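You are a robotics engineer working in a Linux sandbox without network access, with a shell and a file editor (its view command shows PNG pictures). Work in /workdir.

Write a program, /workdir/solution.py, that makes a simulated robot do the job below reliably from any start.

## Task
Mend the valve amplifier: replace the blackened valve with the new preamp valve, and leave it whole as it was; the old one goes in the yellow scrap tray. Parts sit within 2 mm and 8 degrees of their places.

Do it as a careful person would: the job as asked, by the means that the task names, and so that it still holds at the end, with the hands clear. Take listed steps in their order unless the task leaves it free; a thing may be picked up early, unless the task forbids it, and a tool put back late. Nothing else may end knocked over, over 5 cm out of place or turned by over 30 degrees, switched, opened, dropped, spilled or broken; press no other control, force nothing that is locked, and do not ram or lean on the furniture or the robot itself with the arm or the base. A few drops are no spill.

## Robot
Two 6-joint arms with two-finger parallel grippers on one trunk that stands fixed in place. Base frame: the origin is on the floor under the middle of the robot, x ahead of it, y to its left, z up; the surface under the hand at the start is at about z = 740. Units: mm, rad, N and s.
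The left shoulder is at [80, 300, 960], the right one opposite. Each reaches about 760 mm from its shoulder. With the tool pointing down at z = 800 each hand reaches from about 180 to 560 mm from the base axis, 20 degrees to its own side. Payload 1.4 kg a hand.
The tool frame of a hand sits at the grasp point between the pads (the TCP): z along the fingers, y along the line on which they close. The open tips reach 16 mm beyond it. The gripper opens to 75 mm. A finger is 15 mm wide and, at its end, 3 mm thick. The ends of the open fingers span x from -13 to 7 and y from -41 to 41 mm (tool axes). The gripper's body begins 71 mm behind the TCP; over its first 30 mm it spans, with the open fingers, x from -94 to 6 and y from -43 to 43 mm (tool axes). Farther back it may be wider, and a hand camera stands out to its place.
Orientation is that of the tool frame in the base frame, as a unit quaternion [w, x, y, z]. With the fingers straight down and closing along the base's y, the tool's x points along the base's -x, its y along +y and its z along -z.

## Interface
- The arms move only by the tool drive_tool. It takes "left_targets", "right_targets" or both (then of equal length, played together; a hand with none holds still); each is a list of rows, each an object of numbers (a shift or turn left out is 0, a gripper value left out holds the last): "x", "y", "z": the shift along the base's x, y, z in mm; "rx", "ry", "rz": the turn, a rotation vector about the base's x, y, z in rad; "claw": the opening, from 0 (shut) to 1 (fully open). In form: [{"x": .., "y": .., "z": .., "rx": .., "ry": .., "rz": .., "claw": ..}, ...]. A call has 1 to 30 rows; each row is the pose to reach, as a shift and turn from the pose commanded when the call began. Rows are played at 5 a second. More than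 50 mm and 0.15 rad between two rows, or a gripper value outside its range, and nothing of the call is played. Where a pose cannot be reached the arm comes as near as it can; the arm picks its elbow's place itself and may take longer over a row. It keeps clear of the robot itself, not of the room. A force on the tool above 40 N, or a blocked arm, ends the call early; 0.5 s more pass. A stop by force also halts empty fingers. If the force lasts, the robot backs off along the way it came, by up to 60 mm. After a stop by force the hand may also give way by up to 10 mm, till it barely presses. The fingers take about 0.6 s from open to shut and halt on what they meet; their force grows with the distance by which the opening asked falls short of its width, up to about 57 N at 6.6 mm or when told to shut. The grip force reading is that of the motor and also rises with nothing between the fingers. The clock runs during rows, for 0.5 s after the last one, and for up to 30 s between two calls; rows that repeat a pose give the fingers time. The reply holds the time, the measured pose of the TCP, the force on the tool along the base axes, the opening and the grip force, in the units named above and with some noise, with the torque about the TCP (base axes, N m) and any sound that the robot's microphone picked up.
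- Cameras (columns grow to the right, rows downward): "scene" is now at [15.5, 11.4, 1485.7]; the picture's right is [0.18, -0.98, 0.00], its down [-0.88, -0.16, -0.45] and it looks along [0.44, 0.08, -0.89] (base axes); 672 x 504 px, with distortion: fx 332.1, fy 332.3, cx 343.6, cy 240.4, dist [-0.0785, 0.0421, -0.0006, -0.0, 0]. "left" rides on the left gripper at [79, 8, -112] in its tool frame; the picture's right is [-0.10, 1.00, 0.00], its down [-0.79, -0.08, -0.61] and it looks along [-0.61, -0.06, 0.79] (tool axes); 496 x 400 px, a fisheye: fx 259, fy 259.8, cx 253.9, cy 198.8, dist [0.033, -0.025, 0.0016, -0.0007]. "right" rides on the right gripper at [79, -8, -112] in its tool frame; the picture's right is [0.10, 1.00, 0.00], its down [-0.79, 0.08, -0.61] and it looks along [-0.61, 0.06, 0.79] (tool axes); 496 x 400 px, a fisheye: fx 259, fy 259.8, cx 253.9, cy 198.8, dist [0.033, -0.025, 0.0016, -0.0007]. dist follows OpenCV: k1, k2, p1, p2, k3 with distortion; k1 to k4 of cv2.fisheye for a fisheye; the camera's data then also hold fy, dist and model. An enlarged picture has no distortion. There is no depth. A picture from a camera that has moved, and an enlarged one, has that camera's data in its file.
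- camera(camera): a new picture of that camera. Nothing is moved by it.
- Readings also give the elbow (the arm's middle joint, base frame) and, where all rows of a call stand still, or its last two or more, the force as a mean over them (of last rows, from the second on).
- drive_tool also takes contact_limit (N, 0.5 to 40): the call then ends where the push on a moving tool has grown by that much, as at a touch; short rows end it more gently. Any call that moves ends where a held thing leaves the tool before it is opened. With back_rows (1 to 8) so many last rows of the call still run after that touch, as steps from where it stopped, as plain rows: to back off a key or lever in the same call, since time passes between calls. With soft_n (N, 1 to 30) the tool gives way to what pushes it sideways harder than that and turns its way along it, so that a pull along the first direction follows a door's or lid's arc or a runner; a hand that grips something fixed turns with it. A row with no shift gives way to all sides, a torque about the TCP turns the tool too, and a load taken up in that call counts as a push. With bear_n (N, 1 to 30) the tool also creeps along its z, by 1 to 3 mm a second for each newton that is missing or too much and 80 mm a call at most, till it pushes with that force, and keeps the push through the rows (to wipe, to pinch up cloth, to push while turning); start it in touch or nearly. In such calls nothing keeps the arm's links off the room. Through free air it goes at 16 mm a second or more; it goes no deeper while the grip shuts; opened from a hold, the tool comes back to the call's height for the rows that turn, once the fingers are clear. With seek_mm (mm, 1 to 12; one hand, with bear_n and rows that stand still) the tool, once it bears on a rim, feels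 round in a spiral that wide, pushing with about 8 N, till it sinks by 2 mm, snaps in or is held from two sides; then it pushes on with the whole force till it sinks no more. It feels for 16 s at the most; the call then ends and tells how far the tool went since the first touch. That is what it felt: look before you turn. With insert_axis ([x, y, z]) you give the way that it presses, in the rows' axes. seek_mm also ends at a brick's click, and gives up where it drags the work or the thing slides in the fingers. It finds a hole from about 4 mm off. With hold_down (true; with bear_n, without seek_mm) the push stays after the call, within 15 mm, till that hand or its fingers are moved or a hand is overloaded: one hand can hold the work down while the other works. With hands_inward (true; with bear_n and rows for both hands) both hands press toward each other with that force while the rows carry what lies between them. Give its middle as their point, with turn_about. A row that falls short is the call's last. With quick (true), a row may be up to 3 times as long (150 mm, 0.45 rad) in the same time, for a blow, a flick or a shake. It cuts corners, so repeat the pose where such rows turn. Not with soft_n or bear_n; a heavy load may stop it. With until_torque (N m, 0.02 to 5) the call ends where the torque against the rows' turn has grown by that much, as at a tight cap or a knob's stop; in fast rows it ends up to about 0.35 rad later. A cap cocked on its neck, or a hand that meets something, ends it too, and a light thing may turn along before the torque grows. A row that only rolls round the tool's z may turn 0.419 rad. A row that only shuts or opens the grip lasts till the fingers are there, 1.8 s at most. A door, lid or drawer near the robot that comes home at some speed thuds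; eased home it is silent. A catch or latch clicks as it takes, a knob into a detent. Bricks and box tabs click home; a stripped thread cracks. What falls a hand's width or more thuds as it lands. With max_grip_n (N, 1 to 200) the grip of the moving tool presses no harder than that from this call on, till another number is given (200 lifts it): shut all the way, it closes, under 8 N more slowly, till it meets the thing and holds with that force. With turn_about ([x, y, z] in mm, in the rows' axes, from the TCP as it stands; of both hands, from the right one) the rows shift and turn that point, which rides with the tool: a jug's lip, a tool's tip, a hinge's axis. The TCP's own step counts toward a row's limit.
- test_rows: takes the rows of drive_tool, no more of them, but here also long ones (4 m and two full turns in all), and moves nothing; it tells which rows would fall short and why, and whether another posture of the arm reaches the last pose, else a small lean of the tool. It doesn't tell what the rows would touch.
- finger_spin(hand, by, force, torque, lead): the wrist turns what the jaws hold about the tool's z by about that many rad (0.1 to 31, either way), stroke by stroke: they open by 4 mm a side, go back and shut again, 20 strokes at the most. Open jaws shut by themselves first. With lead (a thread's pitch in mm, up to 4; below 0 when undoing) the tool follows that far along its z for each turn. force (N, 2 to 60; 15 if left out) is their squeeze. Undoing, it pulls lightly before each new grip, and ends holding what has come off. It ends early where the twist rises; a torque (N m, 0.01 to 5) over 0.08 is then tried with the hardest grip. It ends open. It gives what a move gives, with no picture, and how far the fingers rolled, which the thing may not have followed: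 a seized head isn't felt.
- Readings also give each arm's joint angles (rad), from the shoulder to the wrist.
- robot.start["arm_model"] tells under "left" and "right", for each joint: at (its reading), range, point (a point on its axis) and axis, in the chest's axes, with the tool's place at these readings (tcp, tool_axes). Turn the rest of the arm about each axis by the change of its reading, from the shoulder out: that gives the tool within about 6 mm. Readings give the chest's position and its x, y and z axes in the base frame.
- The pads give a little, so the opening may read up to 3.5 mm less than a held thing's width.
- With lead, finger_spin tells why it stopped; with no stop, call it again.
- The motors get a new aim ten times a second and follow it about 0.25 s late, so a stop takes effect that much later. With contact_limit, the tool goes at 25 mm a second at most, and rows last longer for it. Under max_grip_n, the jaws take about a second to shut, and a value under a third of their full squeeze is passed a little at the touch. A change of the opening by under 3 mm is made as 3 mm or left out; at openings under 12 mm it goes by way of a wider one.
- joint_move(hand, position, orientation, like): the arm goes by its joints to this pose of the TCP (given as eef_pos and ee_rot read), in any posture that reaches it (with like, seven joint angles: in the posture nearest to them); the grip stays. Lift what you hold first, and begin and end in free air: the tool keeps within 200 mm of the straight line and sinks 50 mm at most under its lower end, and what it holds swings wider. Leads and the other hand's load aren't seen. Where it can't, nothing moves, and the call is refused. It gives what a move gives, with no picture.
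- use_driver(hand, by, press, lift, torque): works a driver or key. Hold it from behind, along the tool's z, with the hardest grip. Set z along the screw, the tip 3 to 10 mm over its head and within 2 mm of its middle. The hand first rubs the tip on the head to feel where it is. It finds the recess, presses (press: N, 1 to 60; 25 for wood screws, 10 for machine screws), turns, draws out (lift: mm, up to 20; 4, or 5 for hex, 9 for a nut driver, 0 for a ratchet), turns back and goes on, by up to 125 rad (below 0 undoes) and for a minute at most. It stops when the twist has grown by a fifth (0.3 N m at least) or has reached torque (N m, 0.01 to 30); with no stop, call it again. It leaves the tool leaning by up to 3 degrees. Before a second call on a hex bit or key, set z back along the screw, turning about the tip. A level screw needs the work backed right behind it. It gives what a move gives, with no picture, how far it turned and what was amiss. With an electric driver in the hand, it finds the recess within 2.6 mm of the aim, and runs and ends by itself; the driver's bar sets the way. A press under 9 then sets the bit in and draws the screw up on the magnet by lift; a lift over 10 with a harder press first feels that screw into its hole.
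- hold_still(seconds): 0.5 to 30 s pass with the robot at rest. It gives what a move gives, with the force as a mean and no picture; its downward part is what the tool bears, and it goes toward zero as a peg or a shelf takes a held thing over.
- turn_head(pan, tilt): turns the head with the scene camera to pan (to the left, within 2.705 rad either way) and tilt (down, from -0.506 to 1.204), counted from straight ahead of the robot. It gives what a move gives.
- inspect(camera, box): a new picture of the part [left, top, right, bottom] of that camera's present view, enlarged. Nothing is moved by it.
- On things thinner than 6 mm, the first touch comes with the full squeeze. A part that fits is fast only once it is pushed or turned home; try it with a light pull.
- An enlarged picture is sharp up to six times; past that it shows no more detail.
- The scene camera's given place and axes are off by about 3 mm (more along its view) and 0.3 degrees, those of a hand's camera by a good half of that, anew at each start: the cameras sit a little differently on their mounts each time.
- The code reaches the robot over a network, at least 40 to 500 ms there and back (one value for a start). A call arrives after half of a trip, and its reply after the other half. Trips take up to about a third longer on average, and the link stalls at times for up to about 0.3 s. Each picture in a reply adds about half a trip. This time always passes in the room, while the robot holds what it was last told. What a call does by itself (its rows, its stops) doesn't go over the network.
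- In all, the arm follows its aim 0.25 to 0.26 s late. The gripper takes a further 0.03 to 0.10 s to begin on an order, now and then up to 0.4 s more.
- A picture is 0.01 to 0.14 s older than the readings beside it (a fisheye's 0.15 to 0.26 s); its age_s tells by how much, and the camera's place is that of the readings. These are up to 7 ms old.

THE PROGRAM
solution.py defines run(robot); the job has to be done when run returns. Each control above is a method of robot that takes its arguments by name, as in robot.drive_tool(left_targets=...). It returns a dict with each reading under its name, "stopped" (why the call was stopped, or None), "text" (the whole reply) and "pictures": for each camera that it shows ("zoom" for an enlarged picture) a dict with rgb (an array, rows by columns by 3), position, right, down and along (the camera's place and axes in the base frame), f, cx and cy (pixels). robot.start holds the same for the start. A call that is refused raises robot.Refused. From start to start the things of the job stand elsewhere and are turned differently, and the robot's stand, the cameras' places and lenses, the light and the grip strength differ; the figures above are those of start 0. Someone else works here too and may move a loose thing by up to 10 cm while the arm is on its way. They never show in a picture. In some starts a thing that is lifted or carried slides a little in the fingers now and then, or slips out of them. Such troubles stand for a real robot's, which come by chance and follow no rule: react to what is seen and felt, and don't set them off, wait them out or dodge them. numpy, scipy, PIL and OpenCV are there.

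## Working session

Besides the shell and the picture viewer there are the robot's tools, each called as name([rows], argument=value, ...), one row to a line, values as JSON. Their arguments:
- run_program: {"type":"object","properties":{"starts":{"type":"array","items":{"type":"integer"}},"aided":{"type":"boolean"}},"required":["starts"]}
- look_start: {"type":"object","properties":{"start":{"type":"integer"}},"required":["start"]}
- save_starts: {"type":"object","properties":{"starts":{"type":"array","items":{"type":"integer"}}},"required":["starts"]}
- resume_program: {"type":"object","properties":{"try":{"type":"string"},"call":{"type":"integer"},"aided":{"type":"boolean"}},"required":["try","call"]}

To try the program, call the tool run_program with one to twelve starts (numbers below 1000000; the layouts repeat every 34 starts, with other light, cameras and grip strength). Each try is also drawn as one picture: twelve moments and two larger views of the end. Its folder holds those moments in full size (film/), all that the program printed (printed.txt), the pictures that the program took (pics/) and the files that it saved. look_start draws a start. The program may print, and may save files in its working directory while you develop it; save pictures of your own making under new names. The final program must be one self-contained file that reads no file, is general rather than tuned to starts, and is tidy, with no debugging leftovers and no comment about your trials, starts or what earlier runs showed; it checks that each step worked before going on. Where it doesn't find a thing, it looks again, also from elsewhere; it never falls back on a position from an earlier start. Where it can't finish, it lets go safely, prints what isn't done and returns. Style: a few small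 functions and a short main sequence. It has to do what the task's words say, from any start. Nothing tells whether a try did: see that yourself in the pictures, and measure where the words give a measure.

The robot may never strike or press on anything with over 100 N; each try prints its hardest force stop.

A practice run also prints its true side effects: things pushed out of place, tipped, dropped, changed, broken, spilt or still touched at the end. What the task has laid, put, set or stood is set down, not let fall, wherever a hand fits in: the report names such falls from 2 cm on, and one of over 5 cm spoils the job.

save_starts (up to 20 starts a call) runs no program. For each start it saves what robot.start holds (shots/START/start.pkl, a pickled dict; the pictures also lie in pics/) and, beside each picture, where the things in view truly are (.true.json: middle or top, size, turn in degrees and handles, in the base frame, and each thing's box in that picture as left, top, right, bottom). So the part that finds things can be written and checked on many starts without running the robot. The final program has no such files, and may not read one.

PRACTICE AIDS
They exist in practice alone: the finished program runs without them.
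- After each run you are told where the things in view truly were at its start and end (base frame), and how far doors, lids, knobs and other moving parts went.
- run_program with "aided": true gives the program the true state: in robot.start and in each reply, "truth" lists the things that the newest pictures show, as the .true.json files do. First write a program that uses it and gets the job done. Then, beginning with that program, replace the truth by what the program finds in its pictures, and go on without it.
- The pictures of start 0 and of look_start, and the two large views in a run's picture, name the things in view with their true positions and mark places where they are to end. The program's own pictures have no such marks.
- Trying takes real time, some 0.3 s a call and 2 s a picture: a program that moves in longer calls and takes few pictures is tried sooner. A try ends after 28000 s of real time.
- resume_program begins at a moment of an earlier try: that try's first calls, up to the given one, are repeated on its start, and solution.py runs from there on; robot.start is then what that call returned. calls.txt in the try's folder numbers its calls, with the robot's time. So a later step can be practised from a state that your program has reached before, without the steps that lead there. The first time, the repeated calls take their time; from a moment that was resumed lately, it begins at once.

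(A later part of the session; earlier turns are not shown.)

```bash
cd /workdir && cat dev/p4_arm.py && cat dev/t_topple.py && cat dev/pz_debug.py && cat sm.sh lg.sh
```

```text
# ---------------------------------------------------------------- the arms

class Trouble(Exception):
    """Something did not work."""


class Arm:
    """One arm. Its readings are off by some mm and degrees; `error` is that offset, as last seen by its camera."""
    MOST_DOUBT = np.array([7, 7, 7, 3, 3, 3.0])
    CLEARANCE = 950

    def __init__(self, robot, side, places):
        self.robot, self.side, self.places = robot, side, places
        self.sign = 1 if side == "left" else -1
        self.error, self.doubt = np.zeros(6), self.MOST_DOUBT
        self.gain = View(robot.start["pictures"][side]).gain
        self.part = self.held = self.wide = None
        self.snapped = self.dropped = False
        self.note(robot.start)

    def note(self, reply):
        turn = Rotation.from_quat(np.roll(reply[self.side + "_ee_rot"], -1)).as_rotvec()
        self.read = pose(reply[self.side + "_eef_pos"], turn)
        self.push, self.width = reply[self.side + "_force"][2], reply[self.side + "_grip_width"]
        self.snapped |= "snap" in reply["text"]

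    @property
    def tool(self):
        return moved(self.read, self.error)

    @property
    def load(self):
        """Pose of the held part."""
        return self.tool @ self.held

    def outward(self, T):
        """Level way from the arm's base to a pose."""
        return (T[:3, 3] - (60, 300 * self.sign, 0)) * (1, 1, 0)

    def within_reach(self, target):
        """The tool pose, leaned outward if it is too far out for a steeper hand."""
        out = self.outward(target)
        needed = (np.linalg.norm(out) - 465 + 0.28 * (target[2, 3] - 767)) / 4.5 * DEG
        more = max(0, needed - np.arcsin(target[:3, 2] @ unit(out)))
        return moved(target, np.r_[0, 0, 0, more * np.cross(unit(out), Z)])

    def drive(self, step, count=1, rest=1, opening=None, **options):
        """Shift and turn the commanded pose by this step in so many rows, then stand still for some more."""
        shares = np.minimum(np.arange(1, count + rest + 1) / count, 1)
        rows = [dict(zip(("x", "y", "z", "rx", "ry", "rz"), map(float, share * step))) for share in shares]
        if opening is not None:
            rows = [dict(row, claw=min(1.0, opening / 75)) for row in rows]
        reply = self.robot.drive_tool(**{self.side + "_targets": rows}, **options)
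        self.note(reply)
        if self.part:
            self.places[self.part] = self.load
            if self.width < 0.6 * self.part.width:
                name, self.part, self.dropped = self.part.name, None, True
                raise Trouble(f"the {name} slipped out of the {self.side} hand")
        if reply["stopped"]:
            raise Trouble(f"the {self.side} arm was stopped: {reply['stopped']}")

    def move(self, target, pace=25, opening=None):
        """Straight to the target, by about `pace` mm a row."""
        step = gap(self.read, moved(self.within_reach(target), -self.error))
        length, angle = np.linalg.norm(step[:3]), np.linalg.norm(step[3:])
        self.doubt = np.minimum(self.doubt + (length / 500 + angle / 2) * self.MOST_DOUBT, self.MOST_DOUBT)
        self.drive(step, int(np.clip(np.ceil(max(length / pace, angle / 0.09)), 1, 28)), opening=opening)

    def settle(self, target, within, pace=10):
        """Move, then work off what friction and sag leave of the way."""
        for tries in range(7):
            miss = gap(self.tool, self.within_reach(target))
            length = np.linalg.norm(miss[:3])
            if length < within and np.linalg.norm(miss[3:]) < within * DEG:
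                break
            if tries > 1 and length > 12 or tries and self.push > 20:
                raise Trouble(f"the {self.side} hand does not get where it should")
            self.move(target, pace)

    def raised(self, tool):
        """The tool pose, raised to where the hand and its load clear everything on the table."""
        if not self.part:
            return shift(z=max(0, self.CLEARANCE - tool[2, 3])) @ tool
        body = placed(self.part.model, tool @ self.held)[0]
        return shift(z=max(0, self.part.clearance - body.frame[2, 3] + np.abs(body.frame[2, :3]) @ body.half)) @ tool

    def rise(self):
        if apart(self.tool, self.raised(self.tool)) > 6:
            self.move(self.raised(self.tool), 12)

    def travel(self, target, opening=None):
        """Up, across, and down to the target."""
        self.rise()
        self.move(self.raised(target), opening=opening)
        if apart(target, self.raised(target)) > 1:
            self.settle(self.raised(target), 8)
            self.move(target, 15)

    def park(self):
        """Out of the head camera's way."""
        target = shift(270, 420 * self.sign) @ grip(self.CLEARANCE + 50, 0, 22)
        if apart(self.tool, target) > 25:
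            self.travel(target)

    def set_opening(self, opening, **options):
        self.drive(np.zeros(6), 3, opening=opening, **options)

    def look(self, at=None, size=0):
        """A picture of the hand camera, placed by the known error; enlarged about a point if one is given."""
        if at is None:
            view = self.wide = View(self.robot.camera(camera=self.side)["pictures"][self.side], self.gain)
        else:
            view = enlarged(self.robot, self.side, self.wide, at, size)
        view.shift_by(self.tool @ inv(self.read))
        return view

    def hand(self):
        return placed(gripper(self.width), self.tool)

    def anchor(self, view, model, known):
        """Learn the error from a thing whose true pose is known; a large change needs much of it in view."""
        around = self.hand() + (placed(self.part.model, self.load) if self.part else [])
        for spread, least in ((self.doubt, 70), (1.5 * self.MOST_DOUBT, 140), (2.2 * self.MOST_DOUBT, 140)):
            found = fit(view, model, known, spread, around, self.tool[:3, 3])
            if found.count >= least and found.share >= 0.48:
                break
        else:
            return False
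        view.shift_by(known @ inv(found.pose))
        self.error = gap(self.read, known @ inv(found.pose) @ self.tool)
        self.doubt = 0.3 * self.MOST_DOUBT
        return True


def enlarged(robot, camera, wide, at, size):
    """A new, enlarged picture of the region of this size (mm) about a point; `wide` is the camera's whole view."""
    half = min(0.5, 0.5 * size * wide.f[0] / np.linalg.norm(at - wide.eye) / wide.size[0]) * wide.size
    middle = np.clip(wide.project(at), half, wide.size - half)
    reply = robot.inspect(camera=camera, box=[int(v) for v in (*(middle - half), *(middle + half))])
    return View(reply["pictures"]["zoom"], wide.gain)

# ---- practice only: topple the cage as a fall did, to rehearse the recovery
JOB = [JOB[0][:3] + (lambda bench, part, T: part not in bench.fitted,), JOB[5]]
CAGE_PART.aside = shift(-109, -170)
_let_go = let_go
def let_go(arm):
    if STEP[0] == 0:
        ease_off(arm)
        edge, start = apply(arm.load, (-35.5, 0, 0)), arm.tool
        arm.part = None
        for turn in (14, 28, 42):
            arm.move(moved(start, np.r_[0, 0, 2, 0, -turn * DEG, 0], edge), 8)
        arm.set_opening(60)
        arm.move(arm.tool @ shift(z=-50), 10)
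        arm.dropped = False
        return
    _let_go(arm)


# ---- development logging
import pickle, sys, time, copy, base64, zlib
np.set_printoptions(precision=1, suppress=True, linewidth=200)
STD = ("t:", "left_", "right_", "chest", "head pan", "left joints allow", "right joints allow")
NCALL = [0]; LAST = {}
def s6(g): return np.r_[g[:3], g[3:] / DEG]
def p6(T): return np.r_[T[:3, 3], Rotation.from_matrix(T[:3, :3]).as_rotvec() / DEG]
def callers(depth):
    f = sys._getframe(depth); names = []
    while f and f.f_code.co_name not in ("run", "complete"):
        names.append(f.f_code.co_name); f = f.f_back
    return names
def where():
    return "<".join([n for n in callers(3) if n not in ("<genexpr>", "<lambda>", "drive2", "_survey")][:5])
_drive = Arm.drive
def drive(self, step, count=1, rest=1, opening=None, **o):
    before = self.read
    try: _drive(self, step, count, rest, opening, **o)
    finally:
        r = LAST["reply"]
        extra = [l for l in r["text"].split("\n") if not l.startswith(STD + ("stops so far",))]
        print(f"#{NCALL[0]} {r['t']} {self.side[0]} {where()} tool", self.tool[:3, 3], "cmd", s6(step), "short", s6(step - gap(before, self.read)), "F", np.array(r[self.side + "_force"]), "w", self.width, r[self.side + "_grip_force"], *extra, *(["STOPPED", r["stopped"]] if r["stopped"] else []))
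Arm.drive = drive
_fit, _best, _find = fit, best, find
NF = [0]; ARGS = {}
def log_fit(r, w):
    if id(r) not in ARGS: return
    _, view, model, guess, spread, around, pivot, spacing = ARGS[id(r)]
    NF[0] += 1
    print(f"   fit{NF[0]} {w} pose", p6(r.pose), "d", s6(gap(guess, r.pose)), f"share {r.share:.2f} n {r.count}")
    if not hasattr(view, "tag"):
        view.tag = NF[0]
        cv2.imwrite(f"view{view.tag}.png", np.clip(view.rgb[..., ::-1] * 0.75, 0, 255).astype(np.uint8))
    d = {k: v for k, v in view.__dict__.items() if k not in ("rgb",)}
    with open("fits.pkl", "ab") as f:
        pickle.dump((NF[0], w, d, [tuple(s) for s in model], guess, spread, pivot, [tuple(s) for s in around], spacing, tuple(r)), f)
def fit(view, model, guess, spread, around=(), pivot=None, spacing=4.0):
    r = _fit(view, model, guess, spread, around, pivot, spacing)
    ARGS[id(r)] = (r, view, model, guess, spread, around, pivot, spacing)
    while len(ARGS) > 600: ARGS.pop(next(iter(ARGS)))
    if callers(2)[0] not in ("<genexpr>", "find"): log_fit(r, where())
    return r
def best(fits):
    r = _best(fits); c = callers(2)
    if c[0] != "find" or c[2] != "<genexpr>": log_fit(r, "best<" + where())
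    return r
def find(*a, **k): return _find(*a, **k)
class Counting:
    def __init__(s, robot): s.r = robot; s.start = robot.start; s.Refused = robot.Refused
    def __getattr__(s, k):
        f = getattr(s.r, k)
        def g(**kw):
            NCALL[0] += 1
            r = LAST["reply"] = f(**kw)
            if "truth" in r and r.get("pictures"):
                now = {t['name']: f"{t['name'].replace('valve','').split()[0]} {[int(v) for v in t['centre']]} {t['yaw']+90:.0f} {t['tilt']}" for t in r["truth"] if "centre" in t}
                new = [v for n, v in now.items() if SEEN.get(n) != v]; SEEN.update(now)
                if new: print("      truth", "; ".join(new))
            if k != "drive_tool" and "heard" in r["text"]: print("      HEARD", [l for l in r["text"].split("\n") if "heard" in l])
            return r
        return g
SEEN = {}
def dump(bench):
    def enc(v):
        if isinstance(v, Part): return ("Part", v.name)
        if isinstance(v, View): return ("View", dict(v.__dict__, rgb=cv2.imencode(".jpg", np.clip(v.rgb * .75, 0, 255).astype(np.uint8))[1] if v is bench.before else None))
        if isinstance(v, set): return {enc(x) for x in v}
        if isinstance(v, dict): return {enc(k): enc(x) for k, x in v.items()}
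        return v
    return base64.b64encode(zlib.compress(pickle.dumps([enc({k: v for k, v in o.__dict__.items() if k not in ("robot", "left", "right")}) for o in (bench, bench.left, bench.right)]))).decode()
def undump(robot, text):
    def dec(v):
        if isinstance(v, tuple) and len(v) == 2 and isinstance(v[0], str):
            if v[0] == "Part": return next(p for p in globals().values() if isinstance(p, Part) and p.name == v[1])
            if v[0] == "View":
                w = View.__new__(View); w.__dict__.update(v[1]); w.__dict__.pop("tag", None)
                if w.rgb is not None: w.rgb = cv2.imdecode(w.rgb, 1).astype(np.float32) / .75
                return w
        if isinstance(v, set): return {dec(x) for x in v}
        if isinstance(v, dict): return {dec(k): dec(x) for k, x in v.items()}
        return v
    objs = [Bench.__new__(Bench), Arm.__new__(Arm), Arm.__new__(Arm)]
    for o, d in zip(objs, pickle.loads(zlib.decompress(base64.b64decode(text)))):
        o.__dict__.update(dec(d)); o.robot = robot
    objs[0].left, objs[0].right = objs[1:]
    objs[1].places = objs[2].places = objs[0].places
    return objs[0]
RESUME = None; STEP = [-1]
_complete, _survey = complete, survey
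def complete(bench, *a):
    STEP[0] += 1
    print("=====", f"step{STEP[0]}", "after call", NCALL[0], f"cpu {time.process_time():.0f}")
    return _complete(bench, *a)
def survey(bench):
    print(f"--- survey step{STEP[0]} after call {NCALL[0]}")
    with open("states.txt", "a") as o: o.write(f"{STEP[0]} {NCALL[0]} {dump(bench)}\n")
    _survey(bench)
_run = run
def run(robot):
    global JOB, Bench
    robot = Counting(robot)
    if RESUME:
        STEP[0], NCALL[0] = RESUME[0] - 1, RESUME[1]
        bench = undump(robot, RESUME[2]); Bench = lambda robot: bench
        JOB = JOB[RESUME[0]:]
        if "EXPERIMENT" in globals(): return EXPERIMENT(bench)
    _run(robot)
    print("t", LAST["reply"].get("t"), f"cpu {time.process_time():.0f}")
    print(' ' * 3000)
#!/bin/bash
# sm.sh run-number: one line a try
for d in /workdir/runs/$1_*; do echo "$(basename $d): $(grep -E "Setback|Not done|=====|mended|Traceback|Could not|^t " $d/printed.txt | sed -E 's/===== step([0-9]) after call ([0-9]+).*/[\1@\2]/; s/Setback: the //; s/stopped: stopped in row [0-9]+ \([a-z ]+\): //; s/; the commanded.*//; s/\(the readings.*//' | tr '\n' ' ')"; done
#!/bin/bash
# lg.sh run from-step to-step : compact log
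f=/workdir/runs/$(ls /workdir/runs | grep "^$1" | head -n 1)/printed.txt
awk -v a="===== step$2" -v b="===== step$3" 'index($0,a)==1{p=1} (length(b)>10 && index($0,b)==1){p=0} p' $f | sed -E 's/ stops so far.*//; s/^(#[0-9]+) [0-9.]+ /\1 /; s/\[ +/[/g; s/ +/ /g; s/(cmd \[[^ ]+ [^ ]+ [^ ]+) [^]]*\]/\1]/; s/(short \[[^ ]+ [^ ]+ [^ ]+) [^]]*\]/\1]/; s/ pose / /; s/ tool / /'
```

```bash
cd /workdir && ./build.sh pz_debug.py t_topple.py && cat dev/p3_models.py && cat dev/p1_geom.py
```

```text
# ---------------------------------------------------------------- the things of the job
# Each model has its origin in the middle of its foot, x away from its front, z up. The amplifier's origin is on
# its deck under the middle valve; a valve's is under its base, where the pins begin.

COLOUR = {name: np.array(rgb, float) for name, rgb in dict(
    mat=(78, 100, 82), red=(112, 58, 56), cream=(105, 102, 80), black=(42, 42, 42), grey=(66, 64, 64),
    steel=(135, 133, 130), white=(185, 185, 180), wood=(165, 128, 82), yellow=(185, 148, 45), brown=(62, 34, 18),
    rust=(110, 65, 46), glass=(80, 74, 72), smoke=(52, 47, 43), soot=(30, 25, 22), mica=(110, 108, 102),
    tin=(88, 100, 88), unknown=(np.nan,) * 3).items()}

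CHASSIS = [box((-49.5, 110), (-140, 140), (-56, 0), "red", rounding=2.5),
           box((-51.5, -49.5), (-129.5, 129.5), (-45.2, -6), "cream"),
           *(box((-64, -50), (y - 10, y + 10), (-40, -20), "black", traced=False) for y in (-10, 40)),
           box((66.5, 89.5), (46, 110), (0, 46), "grey"), box((57, 99), (55, 103), (0, 42), "grey", traced=False),
           box((66.5, 89.5), (-114, -30), (0, 58), "grey"), box((57, 99), (-106, -38), (0, 54), "grey", traced=False),
           cylinder(78, 8, 16, (0, 48), "red", traced=False), cylinder(78, 8, 16, (49.9, 50), "white")]
DECK = [*(cylinder(-25.3, y, 2.5, (0.2, 0.3), "white") for y in (-70, 0, 70)),
        *(box((-33, 33), (y - 6, y + 6), (0, 11), "steel", traced=False) for y in (-104, 104)),
        *(cylinder(0, y, radius, (0, top), "glass", traced=False)
          for y, radius, top in ((-70, 16, 68), (0, 16, 76), (70, 18, 8.8)))]
COLLAR = [cylinder(0, 0, 18.1, (8.9, 9), "white")]
CAGE = [box((-35.5, 35.5), (-111.8, 111.8), (0, 78), "black"),
        box((-35.5, 35.5), (-111.8, 111.8), (78, 91.9), "black", traced=False),
        box((-35.5, 35.5), (-111.8, 111.8), (91.9, 92), "grey"),
        box((-7, 7), (-42, 42), (108, 118), "steel", rounding=2.5)]
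LYING_CAGE = [box((-35.4, 35.5), (-111.8, 111.8), (0, 92), "black"),
              box((-35.5, -35.4), (-111.8, 111.8), (0, 92), "grey"), CAGE[3]]
CAN = [cylinder(0, 0, 21.15, (-0.7, 63.7), "tin"), cylinder(0, 0, 19.1, (65.5, 65.6), "white"),
       cylinder(0, 0, 6.6, (65.6, 65.65), "black")]
LYING_CAN = [cylinder(0, 0, 21.15, (-0.7, 63.7), "steel"), cylinder(0, 0, 19.1, (63.7, 65.6), "steel"),
             cylinder(0, 0, 20, (-0.8, -0.75), "grey"), CAN[2]]
UPTURNED_CAN = [CAN[0], cylinder(0, 0, 21.15, (-0.8, -0.75), "white"), cylinder(0, 0, 19.5, (-0.9, -0.85), "mica")]
VALVE = [cylinder(0, 0, 15.7, (0, 19.5), "brown"), cylinder(0, 0, 14, (19.5, 19.6), "smoke", traced=False),
         *placed([cylinder(0, 0, 2.55, (15.7, 15.8), "white")], shift(z=10.5) @ spin(Y, -90)),
         *(cylinder(0, 0, 13, (z - 0.1, z), "mica") for z in (25.9, 42.9)),
         box((-6, 6), (-8, 8), (25.9, 42.7), "smoke", traced=False),
         cylinder(0, 0, 13.5, (49, 55), "black", traced=False)]
SOOTY_VALVE = [cylinder(0, 0, 15.7, (0, 20), "brown"), cylinder(0, 0, 13.7, (20, 51), "soot"),
               cylinder(0, 0, 13.5, (50, 55.5), "white", rounding=2.7)]
LYING_VALVE = [cylinder(0, 0, 15.7, (0, 19.5), "rust"), cylinder(0, 0, 13.8, (19.5, 51), "smoke", rounding=2)]
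LYING_SOOTY_VALVE = LYING_VALVE[:1] + SOOTY_VALVE[1:]
STAND = [box((-40, 40), (-40, 40), (0, 24), "wood", rounding=3)]
TRAY = [box((-55, 55), (-75, 75), (0, 30), "yellow", rounding=8)]
TRAY_INSIDE = [box((-55, 55), (-75, 75), (0, 3), "yellow"),
               *(box((x - 1, x + 1), (-75, 75), (0, 30), "yellow") for x in (-54, 54)),
               *(box((-55, 55), (y - 1, y + 1), (0, 30), "yellow") for y in (-74, 74))]
ROBOT_PLATE = [box((-200, 158), (-410, 410), (880, 893), "grey")]
OFF_THE_MAT = [box((-900, 230), (-2000, 2000), (720, 725), "unknown")]    # its colour is taken from the picture
SOCKET = shift(y=70)
IN_STAND = shift(z=22)
DECK_HEIGHT = 62


def gripper(width):
    """The hand in its own frame, as far as it hides things from a camera."""
    fingers = [box((x, 7), (side * width / 2, side * (width / 2 + thick)), zs, "black") for side in (-1, 1)
               for x, thick, zs in ((-13, 4, (-5, 16)), (-30, 8, (-35, -5)), (-70, 12, (-71, -35)))]
    return [*fingers, box((-94, 8), (-50, 50), (-140, -69), "black")]


def grip(height, heading, lean):
    """Tool pose that takes an upright thing at this height, the fingers leaning toward the heading."""
    return shift(z=height) @ spin(Z, heading) @ spin(Y, 180 - lean)


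# A way in which a part may rest: how it then looks, its pose over the table, its likely turns, the spread of a fit.
Rest = namedtuple("Rest", "model pose turns spread", defaults=[(5, 5, 2, 0, 0, 10)])


def on_side(model, height, turns=range(0, 360, 30), spread=(5, 5, 3, 2.5, 2.5, 10)):
    """Lying across the origin with the top toward x."""
    return Rest(model, shift(z=model[0].half[0]) @ spin(Y, 90) @ shift(z=-height / 2), turns, spread)


CAGE_RESTS = [Rest(CAGE, shift(), range(-60, 61, 10), (5, 5, 5, 4, 4, 5)),
              on_side(LYING_CAGE, 118, range(120, 241, 10), (5, 5, 0, 0, 0, 5)),
              Rest(CAGE, spin(Y, 40) @ shift(-35.5), (170, 180, 190), (5, 5, 0, 0, 4, 5))]
CAN_RESTS = [Rest(CAN, shift(), [-75]), on_side(LYING_CAN, 65), Rest(UPTURNED_CAN, shift(z=65) @ spin(Y, 180), [0])]
OLD_RESTS = [Rest(SOOTY_VALVE, shift(z=13), range(-30, 31, 15)), on_side(LYING_SOOTY_VALVE, 56)]
NEW_RESTS = [Rest(VALVE, shift(z=13), range(-30, 31, 15)), on_side(LYING_VALVE, 56)]


@dataclass(eq=False)
class Part:
    name: str
    rests: list             # upright, on its side, and any others
    home: np.ndarray        # its place on the amplifier
    aside: np.ndarray       # its place on the table, should it have to wait
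    height: float
    grip: np.ndarray        # the tool's pose on it
    width: float            # between the shut fingers
    opening: float
    squeeze: float
    clearance: float        # how high its foot is carried

    @property
    def model(self):
        return self.rests[0].model

    @property
    def on_its_side(self):
        return self.rests[1].pose

    def rest_like(self, T):
        return min(self.rests, key=lambda rest: abs(rest.pose[2, 2] - T[2, 2]))


CAGE_PART = Part("cage", CAGE_RESTS, shift(), shift(-135, -170), height=118,
                 grip=grip(114, -90, 45), width=14, opening=50, squeeze=200, clearance=904)
CAN_PART = Part("shield can", CAN_RESTS, SOCKET, shift(-85, 290) @ spin(Z, -75), height=65,
                grip=grip(36, 0, 22), width=41, opening=58, squeeze=30, clearance=882)
OLD_VALVE = Part("blackened valve", OLD_RESTS, SOCKET, shift(-100, -380), height=56,
                 grip=grip(45, 18, 55), width=28, opening=44, squeeze=30, clearance=915)
NEW_VALVE = Part("new valve", NEW_RESTS, SOCKET, shift(-110, 180), height=56,
                 grip=grip(40, -10, 22), width=28, opening=56, squeeze=35, clearance=852)

# From the grip on these parts a hand's camera sees little of the amplifier, so it first looks from here.
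VANTAGE = {CAGE_PART: shift(y=120, z=90) @ CAGE_PART.grip, OLD_VALVE: shift(-20, -90) @ grip(140, 18, 35)}
"""Mend the valve amplifier.

The cage and the shield can are set aside, the blackened valve is laid in the scrap tray, the new valve is pressed
home with its dot to the front, and the can and the cage go back on.

Things are found by fitting the outlines of simple solid models to the pictures. The head camera finds them on the
table; the hand cameras correct the arms' readings against the amplifier and show how a part sits in the fingers.
"""
from collections import namedtuple
from dataclasses import dataclass

import cv2
import numpy as np
from scipy.ndimage import gaussian_filter, gaussian_filter1d, label, map_coordinates, maximum_filter1d
from scipy.spatial.transform import Rotation

X, Y, Z = np.eye(3)
DEG = np.pi / 180


# ---------------------------------------------------------------- poses (4 x 4, mm)

def unit(v):
    return v / (np.linalg.norm(v, axis=-1, keepdims=True) + 1e-12)


def pose(position=(0, 0, 0), turn=(0, 0, 0)):
    T = np.eye(4)
    T[:3, :3] = Rotation.from_rotvec(turn).as_matrix()
    T[:3, 3] = position
    return T


def shift(x=0, y=0, z=0):
    return pose((x, y, z))


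def spin(axis, degrees):
    return pose(turn=axis * degrees * DEG)


def apply(T, points):
    return np.asarray(points, float) @ T[:3, :3].T + T[:3, 3]


def gap(A, B):
    """Shift and rotation vector that lead from pose A to pose B."""
    return np.r_[B[:3, 3] - A[:3, 3], Rotation.from_matrix(B[:3, :3] @ A[:3, :3].T).as_rotvec()]


def moved(T, step, pivot=None):
    pivot = T[:3, 3] if pivot is None else pivot
    return pose(pivot + step[:3], step[3:]) @ pose(-pivot) @ T


def apart(A, B):
    """How far two poses differ, in mm and degrees together."""
    return np.linalg.norm(gap(A, B) / [1, 1, 1, DEG, DEG, DEG])


def heading_of(vector):
    return np.arctan2(vector[1], vector[0]) / DEG


inv = np.linalg.inv
```

run_program(starts=[110,149,144,108,118,117,109], aided=true)

```text
start 110: the program ran to its end; ended at 193 s after 95 calls; force stops 0; side effects: none; picture: runs/040_start110/film.png
truly, at the start (base frame, mm): valve cage middle [377.0, 30.0, 861.0], turned -90.0 degrees; preamp valve middle [425.0, 276.0, 784.0], turned -96.0 degrees; power valve middle [377.0, 30.0, 833.0], turned -90.0 degrees; shield can middle [377.0, 100.0, 835.0], turned -90.0 degrees; yellow scrap tray top [442.0, -253.0, 744.0], turned -93.0 degrees; valve stand middle [425.0, 276.0, 752.0], turned -96.0 degrees; yellow scrap tray middle [442.0, -253.0, 755.0], turned -93.0 degrees; valve amplifier middle [400.0, 30.0, 800.0], turned -90.0 degrees; leaflet middle [667.0, 29.0, 873.0], turned -80.0 degrees
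truly, at the end (base frame, mm): valve cage middle [377.0, 29.0, 861.0], turned -90.0 degrees; preamp valve middle [425.0, 276.0, 784.0], turned -96.0 degrees; power valve middle [377.0, 30.0, 833.0], turned -90.0 degrees; rectifier valve middle [377.0, -40.0, 829.0], turned -90.0 degrees; shield can middle [377.0, 100.0, 835.0], turned -90.0 degrees; yellow scrap tray top [442.0, -253.0, 744.0], turned -93.0 degrees; valve stand middle [425.0, 276.0, 752.0], turned -96.0 degrees; yellow scrap tray middle [442.0, -253.0, 755.0], turned -93.0 degrees

start 149: the program ran to its end; ended at 268 s after 129 calls; force stops 0; side effects: none; picture: runs/040_start149/film.png
truly, at the start (base frame, mm): valve cage middle [377.0, 80.0, 861.0], turned -90.0 degrees; preamp valve middle [430.0, 310.0, 784.0], turned -90.0 degrees; power valve middle [377.0, 80.0, 833.0], turned -90.0 degrees; rectifier valve middle [377.0, 10.0, 829.0], turned -90.0 degrees; shield can middle [377.0, 150.0, 835.0], turned -90.0 degrees; yellow scrap tray top [435.0, -201.0, 744.0], turned -89.0 degrees; valve stand middle [430.0, 310.0, 752.0], turned -90.0 degrees; yellow scrap tray middle [435.0, -201.0, 755.0], turned -89.0 degrees; valve amplifier middle [400.0, 80.0, 800.0], turned -90.0 degrees; leaflet middle [644.0, -23.0, 873.0], turned -80.0 degrees
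truly, at the end (base frame, mm): valve cage middle [376.0, 81.0, 861.0], turned -90.0 degrees; preamp valve middle [430.0, 310.0, 784.0], turned -90.0 degrees; power valve middle [377.0, 80.0, 833.0], turned -90.0 degrees; rectifier valve middle [377.0, 10.0, 829.0], turned -90.0 degrees; shield can middle [377.0, 150.0, 835.0], turned -90.0 degrees; yellow scrap tray top [435.0, -201.0, 744.0], turned -89.0 degrees; valve stand middle [430.0, 310.0, 752.0], turned -90.0 degrees; yellow scrap tray middle [435.0, -201.0, 755.0], turned -89.0 degrees; valve amplifier middle [400.0, 80.0, 800.0], turned -90.0 degrees

start 144: the program ran to its end; ended at 218 s after 114 calls; force stops 0; side effects: none; picture: runs/040_start144/film.png
truly, at the start (base frame, mm): valve cage middle [377.0, 30.0, 861.0], turned -90.0 degrees; preamp valve middle [425.0, 276.0, 784.0], turned -96.0 degrees; power valve middle [377.0, 30.0, 833.0], turned -90.0 degrees; rectifier valve middle [377.0, -40.0, 829.0], turned -90.0 degrees; shield can middle [377.0, 100.0, 835.0], turned -90.0 degrees; yellow scrap tray top [442.0, -253.0, 744.0], turned -93.0 degrees; valve stand middle [425.0, 276.0, 752.0], turned -96.0 degrees; yellow scrap tray middle [442.0, -253.0, 755.0], turned -93.0 degrees; valve amplifier middle [400.0, 30.0, 800.0], turned -90.0 degrees; leaflet middle [667.0, 29.0, 873.0], turned -80.0 degrees
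truly, at the end (base frame, mm): valve cage middle [377.0, 30.0, 861.0], turned -90.0 degrees; preamp valve middle [425.0, 276.0, 784.0], turned -96.0 degrees; power valve middle [377.0, 30.0, 833.0], turned -90.0 degrees; rectifier valve middle [377.0, -40.0, 829.0], turned -90.0 degrees; shield can middle [377.0, 100.0, 835.0], turned -90.0 degrees; yellow scrap tray top [442.0, -253.0, 744.0], turned -93.0 degrees; valve stand middle [425.0, 276.0, 752.0], turned -96.0 degrees; yellow scrap tray middle [442.0, -253.0, 755.0], turned -93.0 degrees

start 108: the program ran to its end; ended at 174 s after 92 calls; force stops 0; side effects: none; picture: runs/040_start108/film.png
truly, at the start (base frame, mm): valve cage middle [377.0, -20.0, 861.0], turned -90.0 degrees; preamp valve middle [423.0, 214.0, 784.0], turned -85.0 degrees; power valve middle [377.0, -20.0, 833.0], turned -90.0 degrees; rectifier valve middle [377.0, -90.0, 829.0], turned -90.0 degrees; shield can middle [377.0, 50.0, 835.0], turned -90.0 degrees; yellow scrap tray top [440.0, -287.0, 744.0], turned -97.0 degrees; yellow scrap tray middle [440.0, -287.0, 755.0], turned -97.0 degrees; valve stand middle [423.0, 214.0, 752.0], turned -85.0 degrees; valve amplifier middle [400.0, -20.0, 800.0], turned -90.0 degrees; leaflet middle [648.0, -113.0, 873.0], turned -98.0 degrees
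truly, at the end (base frame, mm): valve cage middle [377.0, -21.0, 861.0], turned -90.0 degrees; preamp valve middle [423.0, 214.0, 784.0], turned -85.0 degrees; power valve middle [377.0, -20.0, 833.0], turned -90.0 degrees; rectifier valve middle [377.0, -90.0, 829.0], turned -90.0 degrees; shield can middle [377.0, 50.0, 835.0], turned -90.0 degrees; yellow scrap tray top [440.0, -287.0, 744.0], turned -97.0 degrees; yellow scrap tray middle [440.0, -287.0, 755.0], turned -97.0 degrees; valve stand middle [423.0, 214.0, 752.0], turned -85.0 degrees

start 118: the program ran to its end; ended at 186 s after 91 calls; force stops 0; side effects: none; picture: runs/040_start118/film.png
truly, at the start (base frame, mm): valve cage middle [377.0, 80.0, 861.0], turned -90.0 degrees; preamp valve middle [425.0, 318.0, 784.0], turned -88.0 degrees; power valve middle [377.0, 80.0, 833.0], turned -90.0 degrees; rectifier valve middle [377.0, 10.0, 829.0], turned -90.0 degrees; shield can middle [377.0, 150.0, 835.0], turned -90.0 degrees; yellow scrap tray top [436.0, -211.0, 744.0], turned -87.0 degrees; valve stand middle [425.0, 318.0, 752.0], turned -88.0 degrees; yellow scrap tray middle [436.0, -211.0, 755.0], turned -87.0 degrees; valve amplifier middle [400.0, 80.0, 800.0], turned -90.0 degrees; leaflet middle [648.0, 39.0, 873.0], turned -80.0 degrees
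truly, at the end (base frame, mm): valve cage middle [377.0, 80.0, 861.0], turned -90.0 degrees; preamp valve middle [425.0, 318.0, 784.0], turned -88.0 degrees; power valve middle [377.0, 80.0, 833.0], turned -90.0 degrees; rectifier valve middle [377.0, 10.0, 829.0], turned -90.0 degrees; shield can middle [377.0, 150.0, 835.0], turned -90.0 degrees; yellow scrap tray top [436.0, -211.0, 744.0], turned -87.0 degrees; valve stand middle [425.0, 318.0, 752.0], turned -88.0 degrees; yellow scrap tray middle [436.0, -211.0, 755.0], turned -87.0 degrees; valve amplifier middle [400.0, 80.0, 800.0], turned -90.0 degrees

start 117: the program ran to its end; ended at 575 s after 216 calls; force stops 0; side effects: none; picture: runs/040_start117/film.png
truly, at the start (base frame, mm): valve cage middle [377.0, 130.0, 861.0], turned -90.0 degrees; preamp valve middle [423.0, 379.0, 784.0], turned -102.0 degrees; power valve middle [377.0, 130.0, 833.0], turned -90.0 degrees; rectifier valve middle [377.0, 60.0, 829.0], turned -90.0 degrees; shield can middle [377.0, 200.0, 835.0], turned -90.0 degrees; yellow scrap tray top [467.0, -150.0, 744.0], turned -115.0 degrees; valve stand middle [423.0, 379.0, 752.0], turned -102.0 degrees; valve amplifier middle [400.0, 130.0, 800.0], turned -90.0 degrees; yellow scrap tray middle [467.0, -150.0, 755.0], turned -115.0 degrees; leaflet middle [674.0, 203.0, 873.0], turned -84.0 degrees
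truly, at the end (base frame, mm): valve cage middle [285.0, -57.0, 776.0], turned -70.0 degrees; preamp valve middle [423.0, 379.0, 784.0], turned -102.0 degrees; power valve middle [377.0, 130.0, 833.0], turned -90.0 degrees; rectifier valve middle [377.0, 60.0, 829.0], turned -90.0 degrees; shield can middle [377.0, 200.0, 835.0], turned -90.0 degrees; blackened valve middle [377.0, 200.0, 824.0], turned -90.0 degrees; yellow scrap tray top [467.0, -150.0, 744.0], turned -115.0 degrees; valve amplifier middle [400.0, 130.0, 800.0], turned -90.0 degrees; valve stand middle [423.0, 379.0, 752.0], turned -102.0 degrees; yellow scrap tray middle [467.0, -150.0, 755.0], turned -115.0 degrees

start 109: the program ran to its end; ended at 227 s after 119 calls; force stops 0; side effects: none; picture: runs/040_start109/film.png
truly, at the start (base frame, mm): valve cage middle [427.0, 80.0, 861.0], turned -90.0 degrees; preamp valve middle [480.0, 310.0, 784.0], turned -90.0 degrees; power valve middle [427.0, 80.0, 833.0], turned -90.0 degrees; rectifier valve middle [427.0, 10.0, 829.0], turned -90.0 degrees; shield can middle [427.0, 150.0, 835.0], turned -90.0 degrees; yellow scrap tray top [511.0, -185.0, 744.0], turned -92.0 degrees; valve stand middle [480.0, 310.0, 752.0], turned -90.0 degrees; yellow scrap tray middle [511.0, -185.0, 755.0], turned -92.0 degrees; valve amplifier middle [450.0, 80.0, 800.0], turned -90.0 degrees; leaflet middle [717.0, 93.0, 873.0], turned -96.0 degrees
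truly, at the end (base frame, mm): valve cage middle [427.0, 80.0, 861.0], turned -90.0 degrees; preamp valve middle [480.0, 310.0, 784.0], turned -90.0 degrees; power valve middle [427.0, 80.0, 833.0], turned -90.0 degrees; rectifier valve middle [427.0, 10.0, 829.0], turned -90.0 degrees; shield can middle [427.0, 150.0, 835.0], turned -90.0 degrees; yellow scrap tray top [511.0, -185.0, 744.0], turned -92.0 degrees; valve stand middle [480.0, 310.0, 752.0], turned -90.0 degrees; yellow scrap tray middle [511.0, -185.0, 755.0], turned -92.0 degrees
```

```bash
cd /workdir && ./sm.sh 040; for d in runs/040_*; do echo $d; grep -c "tip_up" $d/printed.txt; grep -E "truth" $d/printed.txt | grep cage | sed -E 's/.*(cage \[[^;]*).*/\1/' | awk '{print}' | tr '\n' '|' | cut -c1-900; echo; done
```

```text
040_start108: [0@0] [1@49] The amplifier is mended. t None cpu 46 
040_start109: [0@0] [1@51] The amplifier is mended. t None cpu 74 
040_start110: [0@0] [1@48] The amplifier is mended. t None cpu 47 
040_start117: [0@0] [1@55] fallen cage has not come up. fallen cage has not come up. fallen cage has not come up. fallen cage has not come up. fallen cage has not come up. fallen cage has not come up. Not done: put the cage back on. t 575.2 cpu 222 
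040_start118: [0@0] [1@48] The amplifier is mended. t None cpu 47 
040_start144: [0@0] [1@51] The amplifier is mended. t None cpu 73 
040_start149: [0@0] [1@53] The amplifier is mended. t None cpu 73 
runs/040_start108
0
cage [377, -20, 861] 0 0|cage [376, -17, 961] 0 1|cage [264, -183, 961] 0 1|cage [270, -187, 869] 0 1|cage [266, -190, 799] -1 0|cage [267, -193, 964] -1 0|cage [377, -19, 960] 1 1|cage [376, -21, 956] 0 1|cage [375, -19, 902] 0 0|cage [377, -21, 861] 0 0|

runs/040_start109
17
cage [427, 80, 861] 0 0|cage [429, 83, 969] 0 1|cage [309, -89, 959] -1 2|cage [319, -90, 867] 0 1|cage [221, -85, 776] -2 90|cage [316, -89, 799] -2 0|cage [317, -85, 952] -2 0|cage [430, 84, 960] 0 0|cage [426, 81, 954] 0 1|cage [427, 79, 899] 0 1|cage [427, 80, 861] 0 0|

runs/040_start110
0
cage [377, 30, 861] 0 0|cage [377, 31, 969] 0 1|cage [262, -136, 962] -1 2|cage [271, -137, 869] 0 0|cage [266, -141, 799] -1 0|cage [266, -144, 964] -1 0|cage [378, 31, 975] 1 1|cage [375, 32, 955] 0 1|cage [376, 31, 903] 0 1|cage [377, 29, 861] 0 0|

runs/040_start117
117
cage [377, 130, 861] 0 0|cage [378, 130, 963] 0 0|cage [265, -27, 959] 0 4|cage [268, -42, 868] 0 0|cage [220, -48, 776] 0 90|cage [220, -49, 776] 1 90|cage [235, -55, 776] 7 90|cage [243, -53, 776] 6 90|cage [257, -51, 776] 7 90|cage [276, -52, 776] 12 90|cage [285, -57, 776] 20 90|

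runs/040_start118
0
cage [377, 80, 861] 0 0|cage [381, 83, 967] 0 1|cage [256, -88, 962] -1 3|cage [268, -90, 868] 0 1|cage [269, -92, 799] 0 0|cage [273, -92, 967] 0 1|cage [384, 83, 968] 1 1|cage [379, 80, 952] 0 0|cage [378, 80, 903] 0 0|cage [377, 80, 861] 0 0|

runs/040_start144
11
cage [377, 30, 861] 0 0|cage [380, 29, 969] 0 0|cage [262, -137, 962] -1 1|cage [268, -137, 871] 0 1|cage [210, -141, 805] 0 51|cage [269, -141, 799] 0 0|cage [272, -142, 963] 0 1|cage [377, 33, 971] 1 1|cage [374, 29, 955] 0 1|cage [377, 29, 903] 0 1|cage [377, 30, 861] 0 0|

runs/040_start149
20
cage [377, 80, 861] 0 0|cage [377, 81, 956] 0 0|cage [271, -77, 952] -1 3|cage [267, -88, 867] 0 1|cage [221, -95, 776] -1 90|cage [212, -186, 776] -1 90|cage [308, -187, 799] -1 0|cage [306, -192, 961] -1 1|cage [374, 74, 964] 1 3|cage [374, 83, 957] 0 0|cage [377, 81, 905] 0 1|cage [376, 81, 861] 0 0|
```

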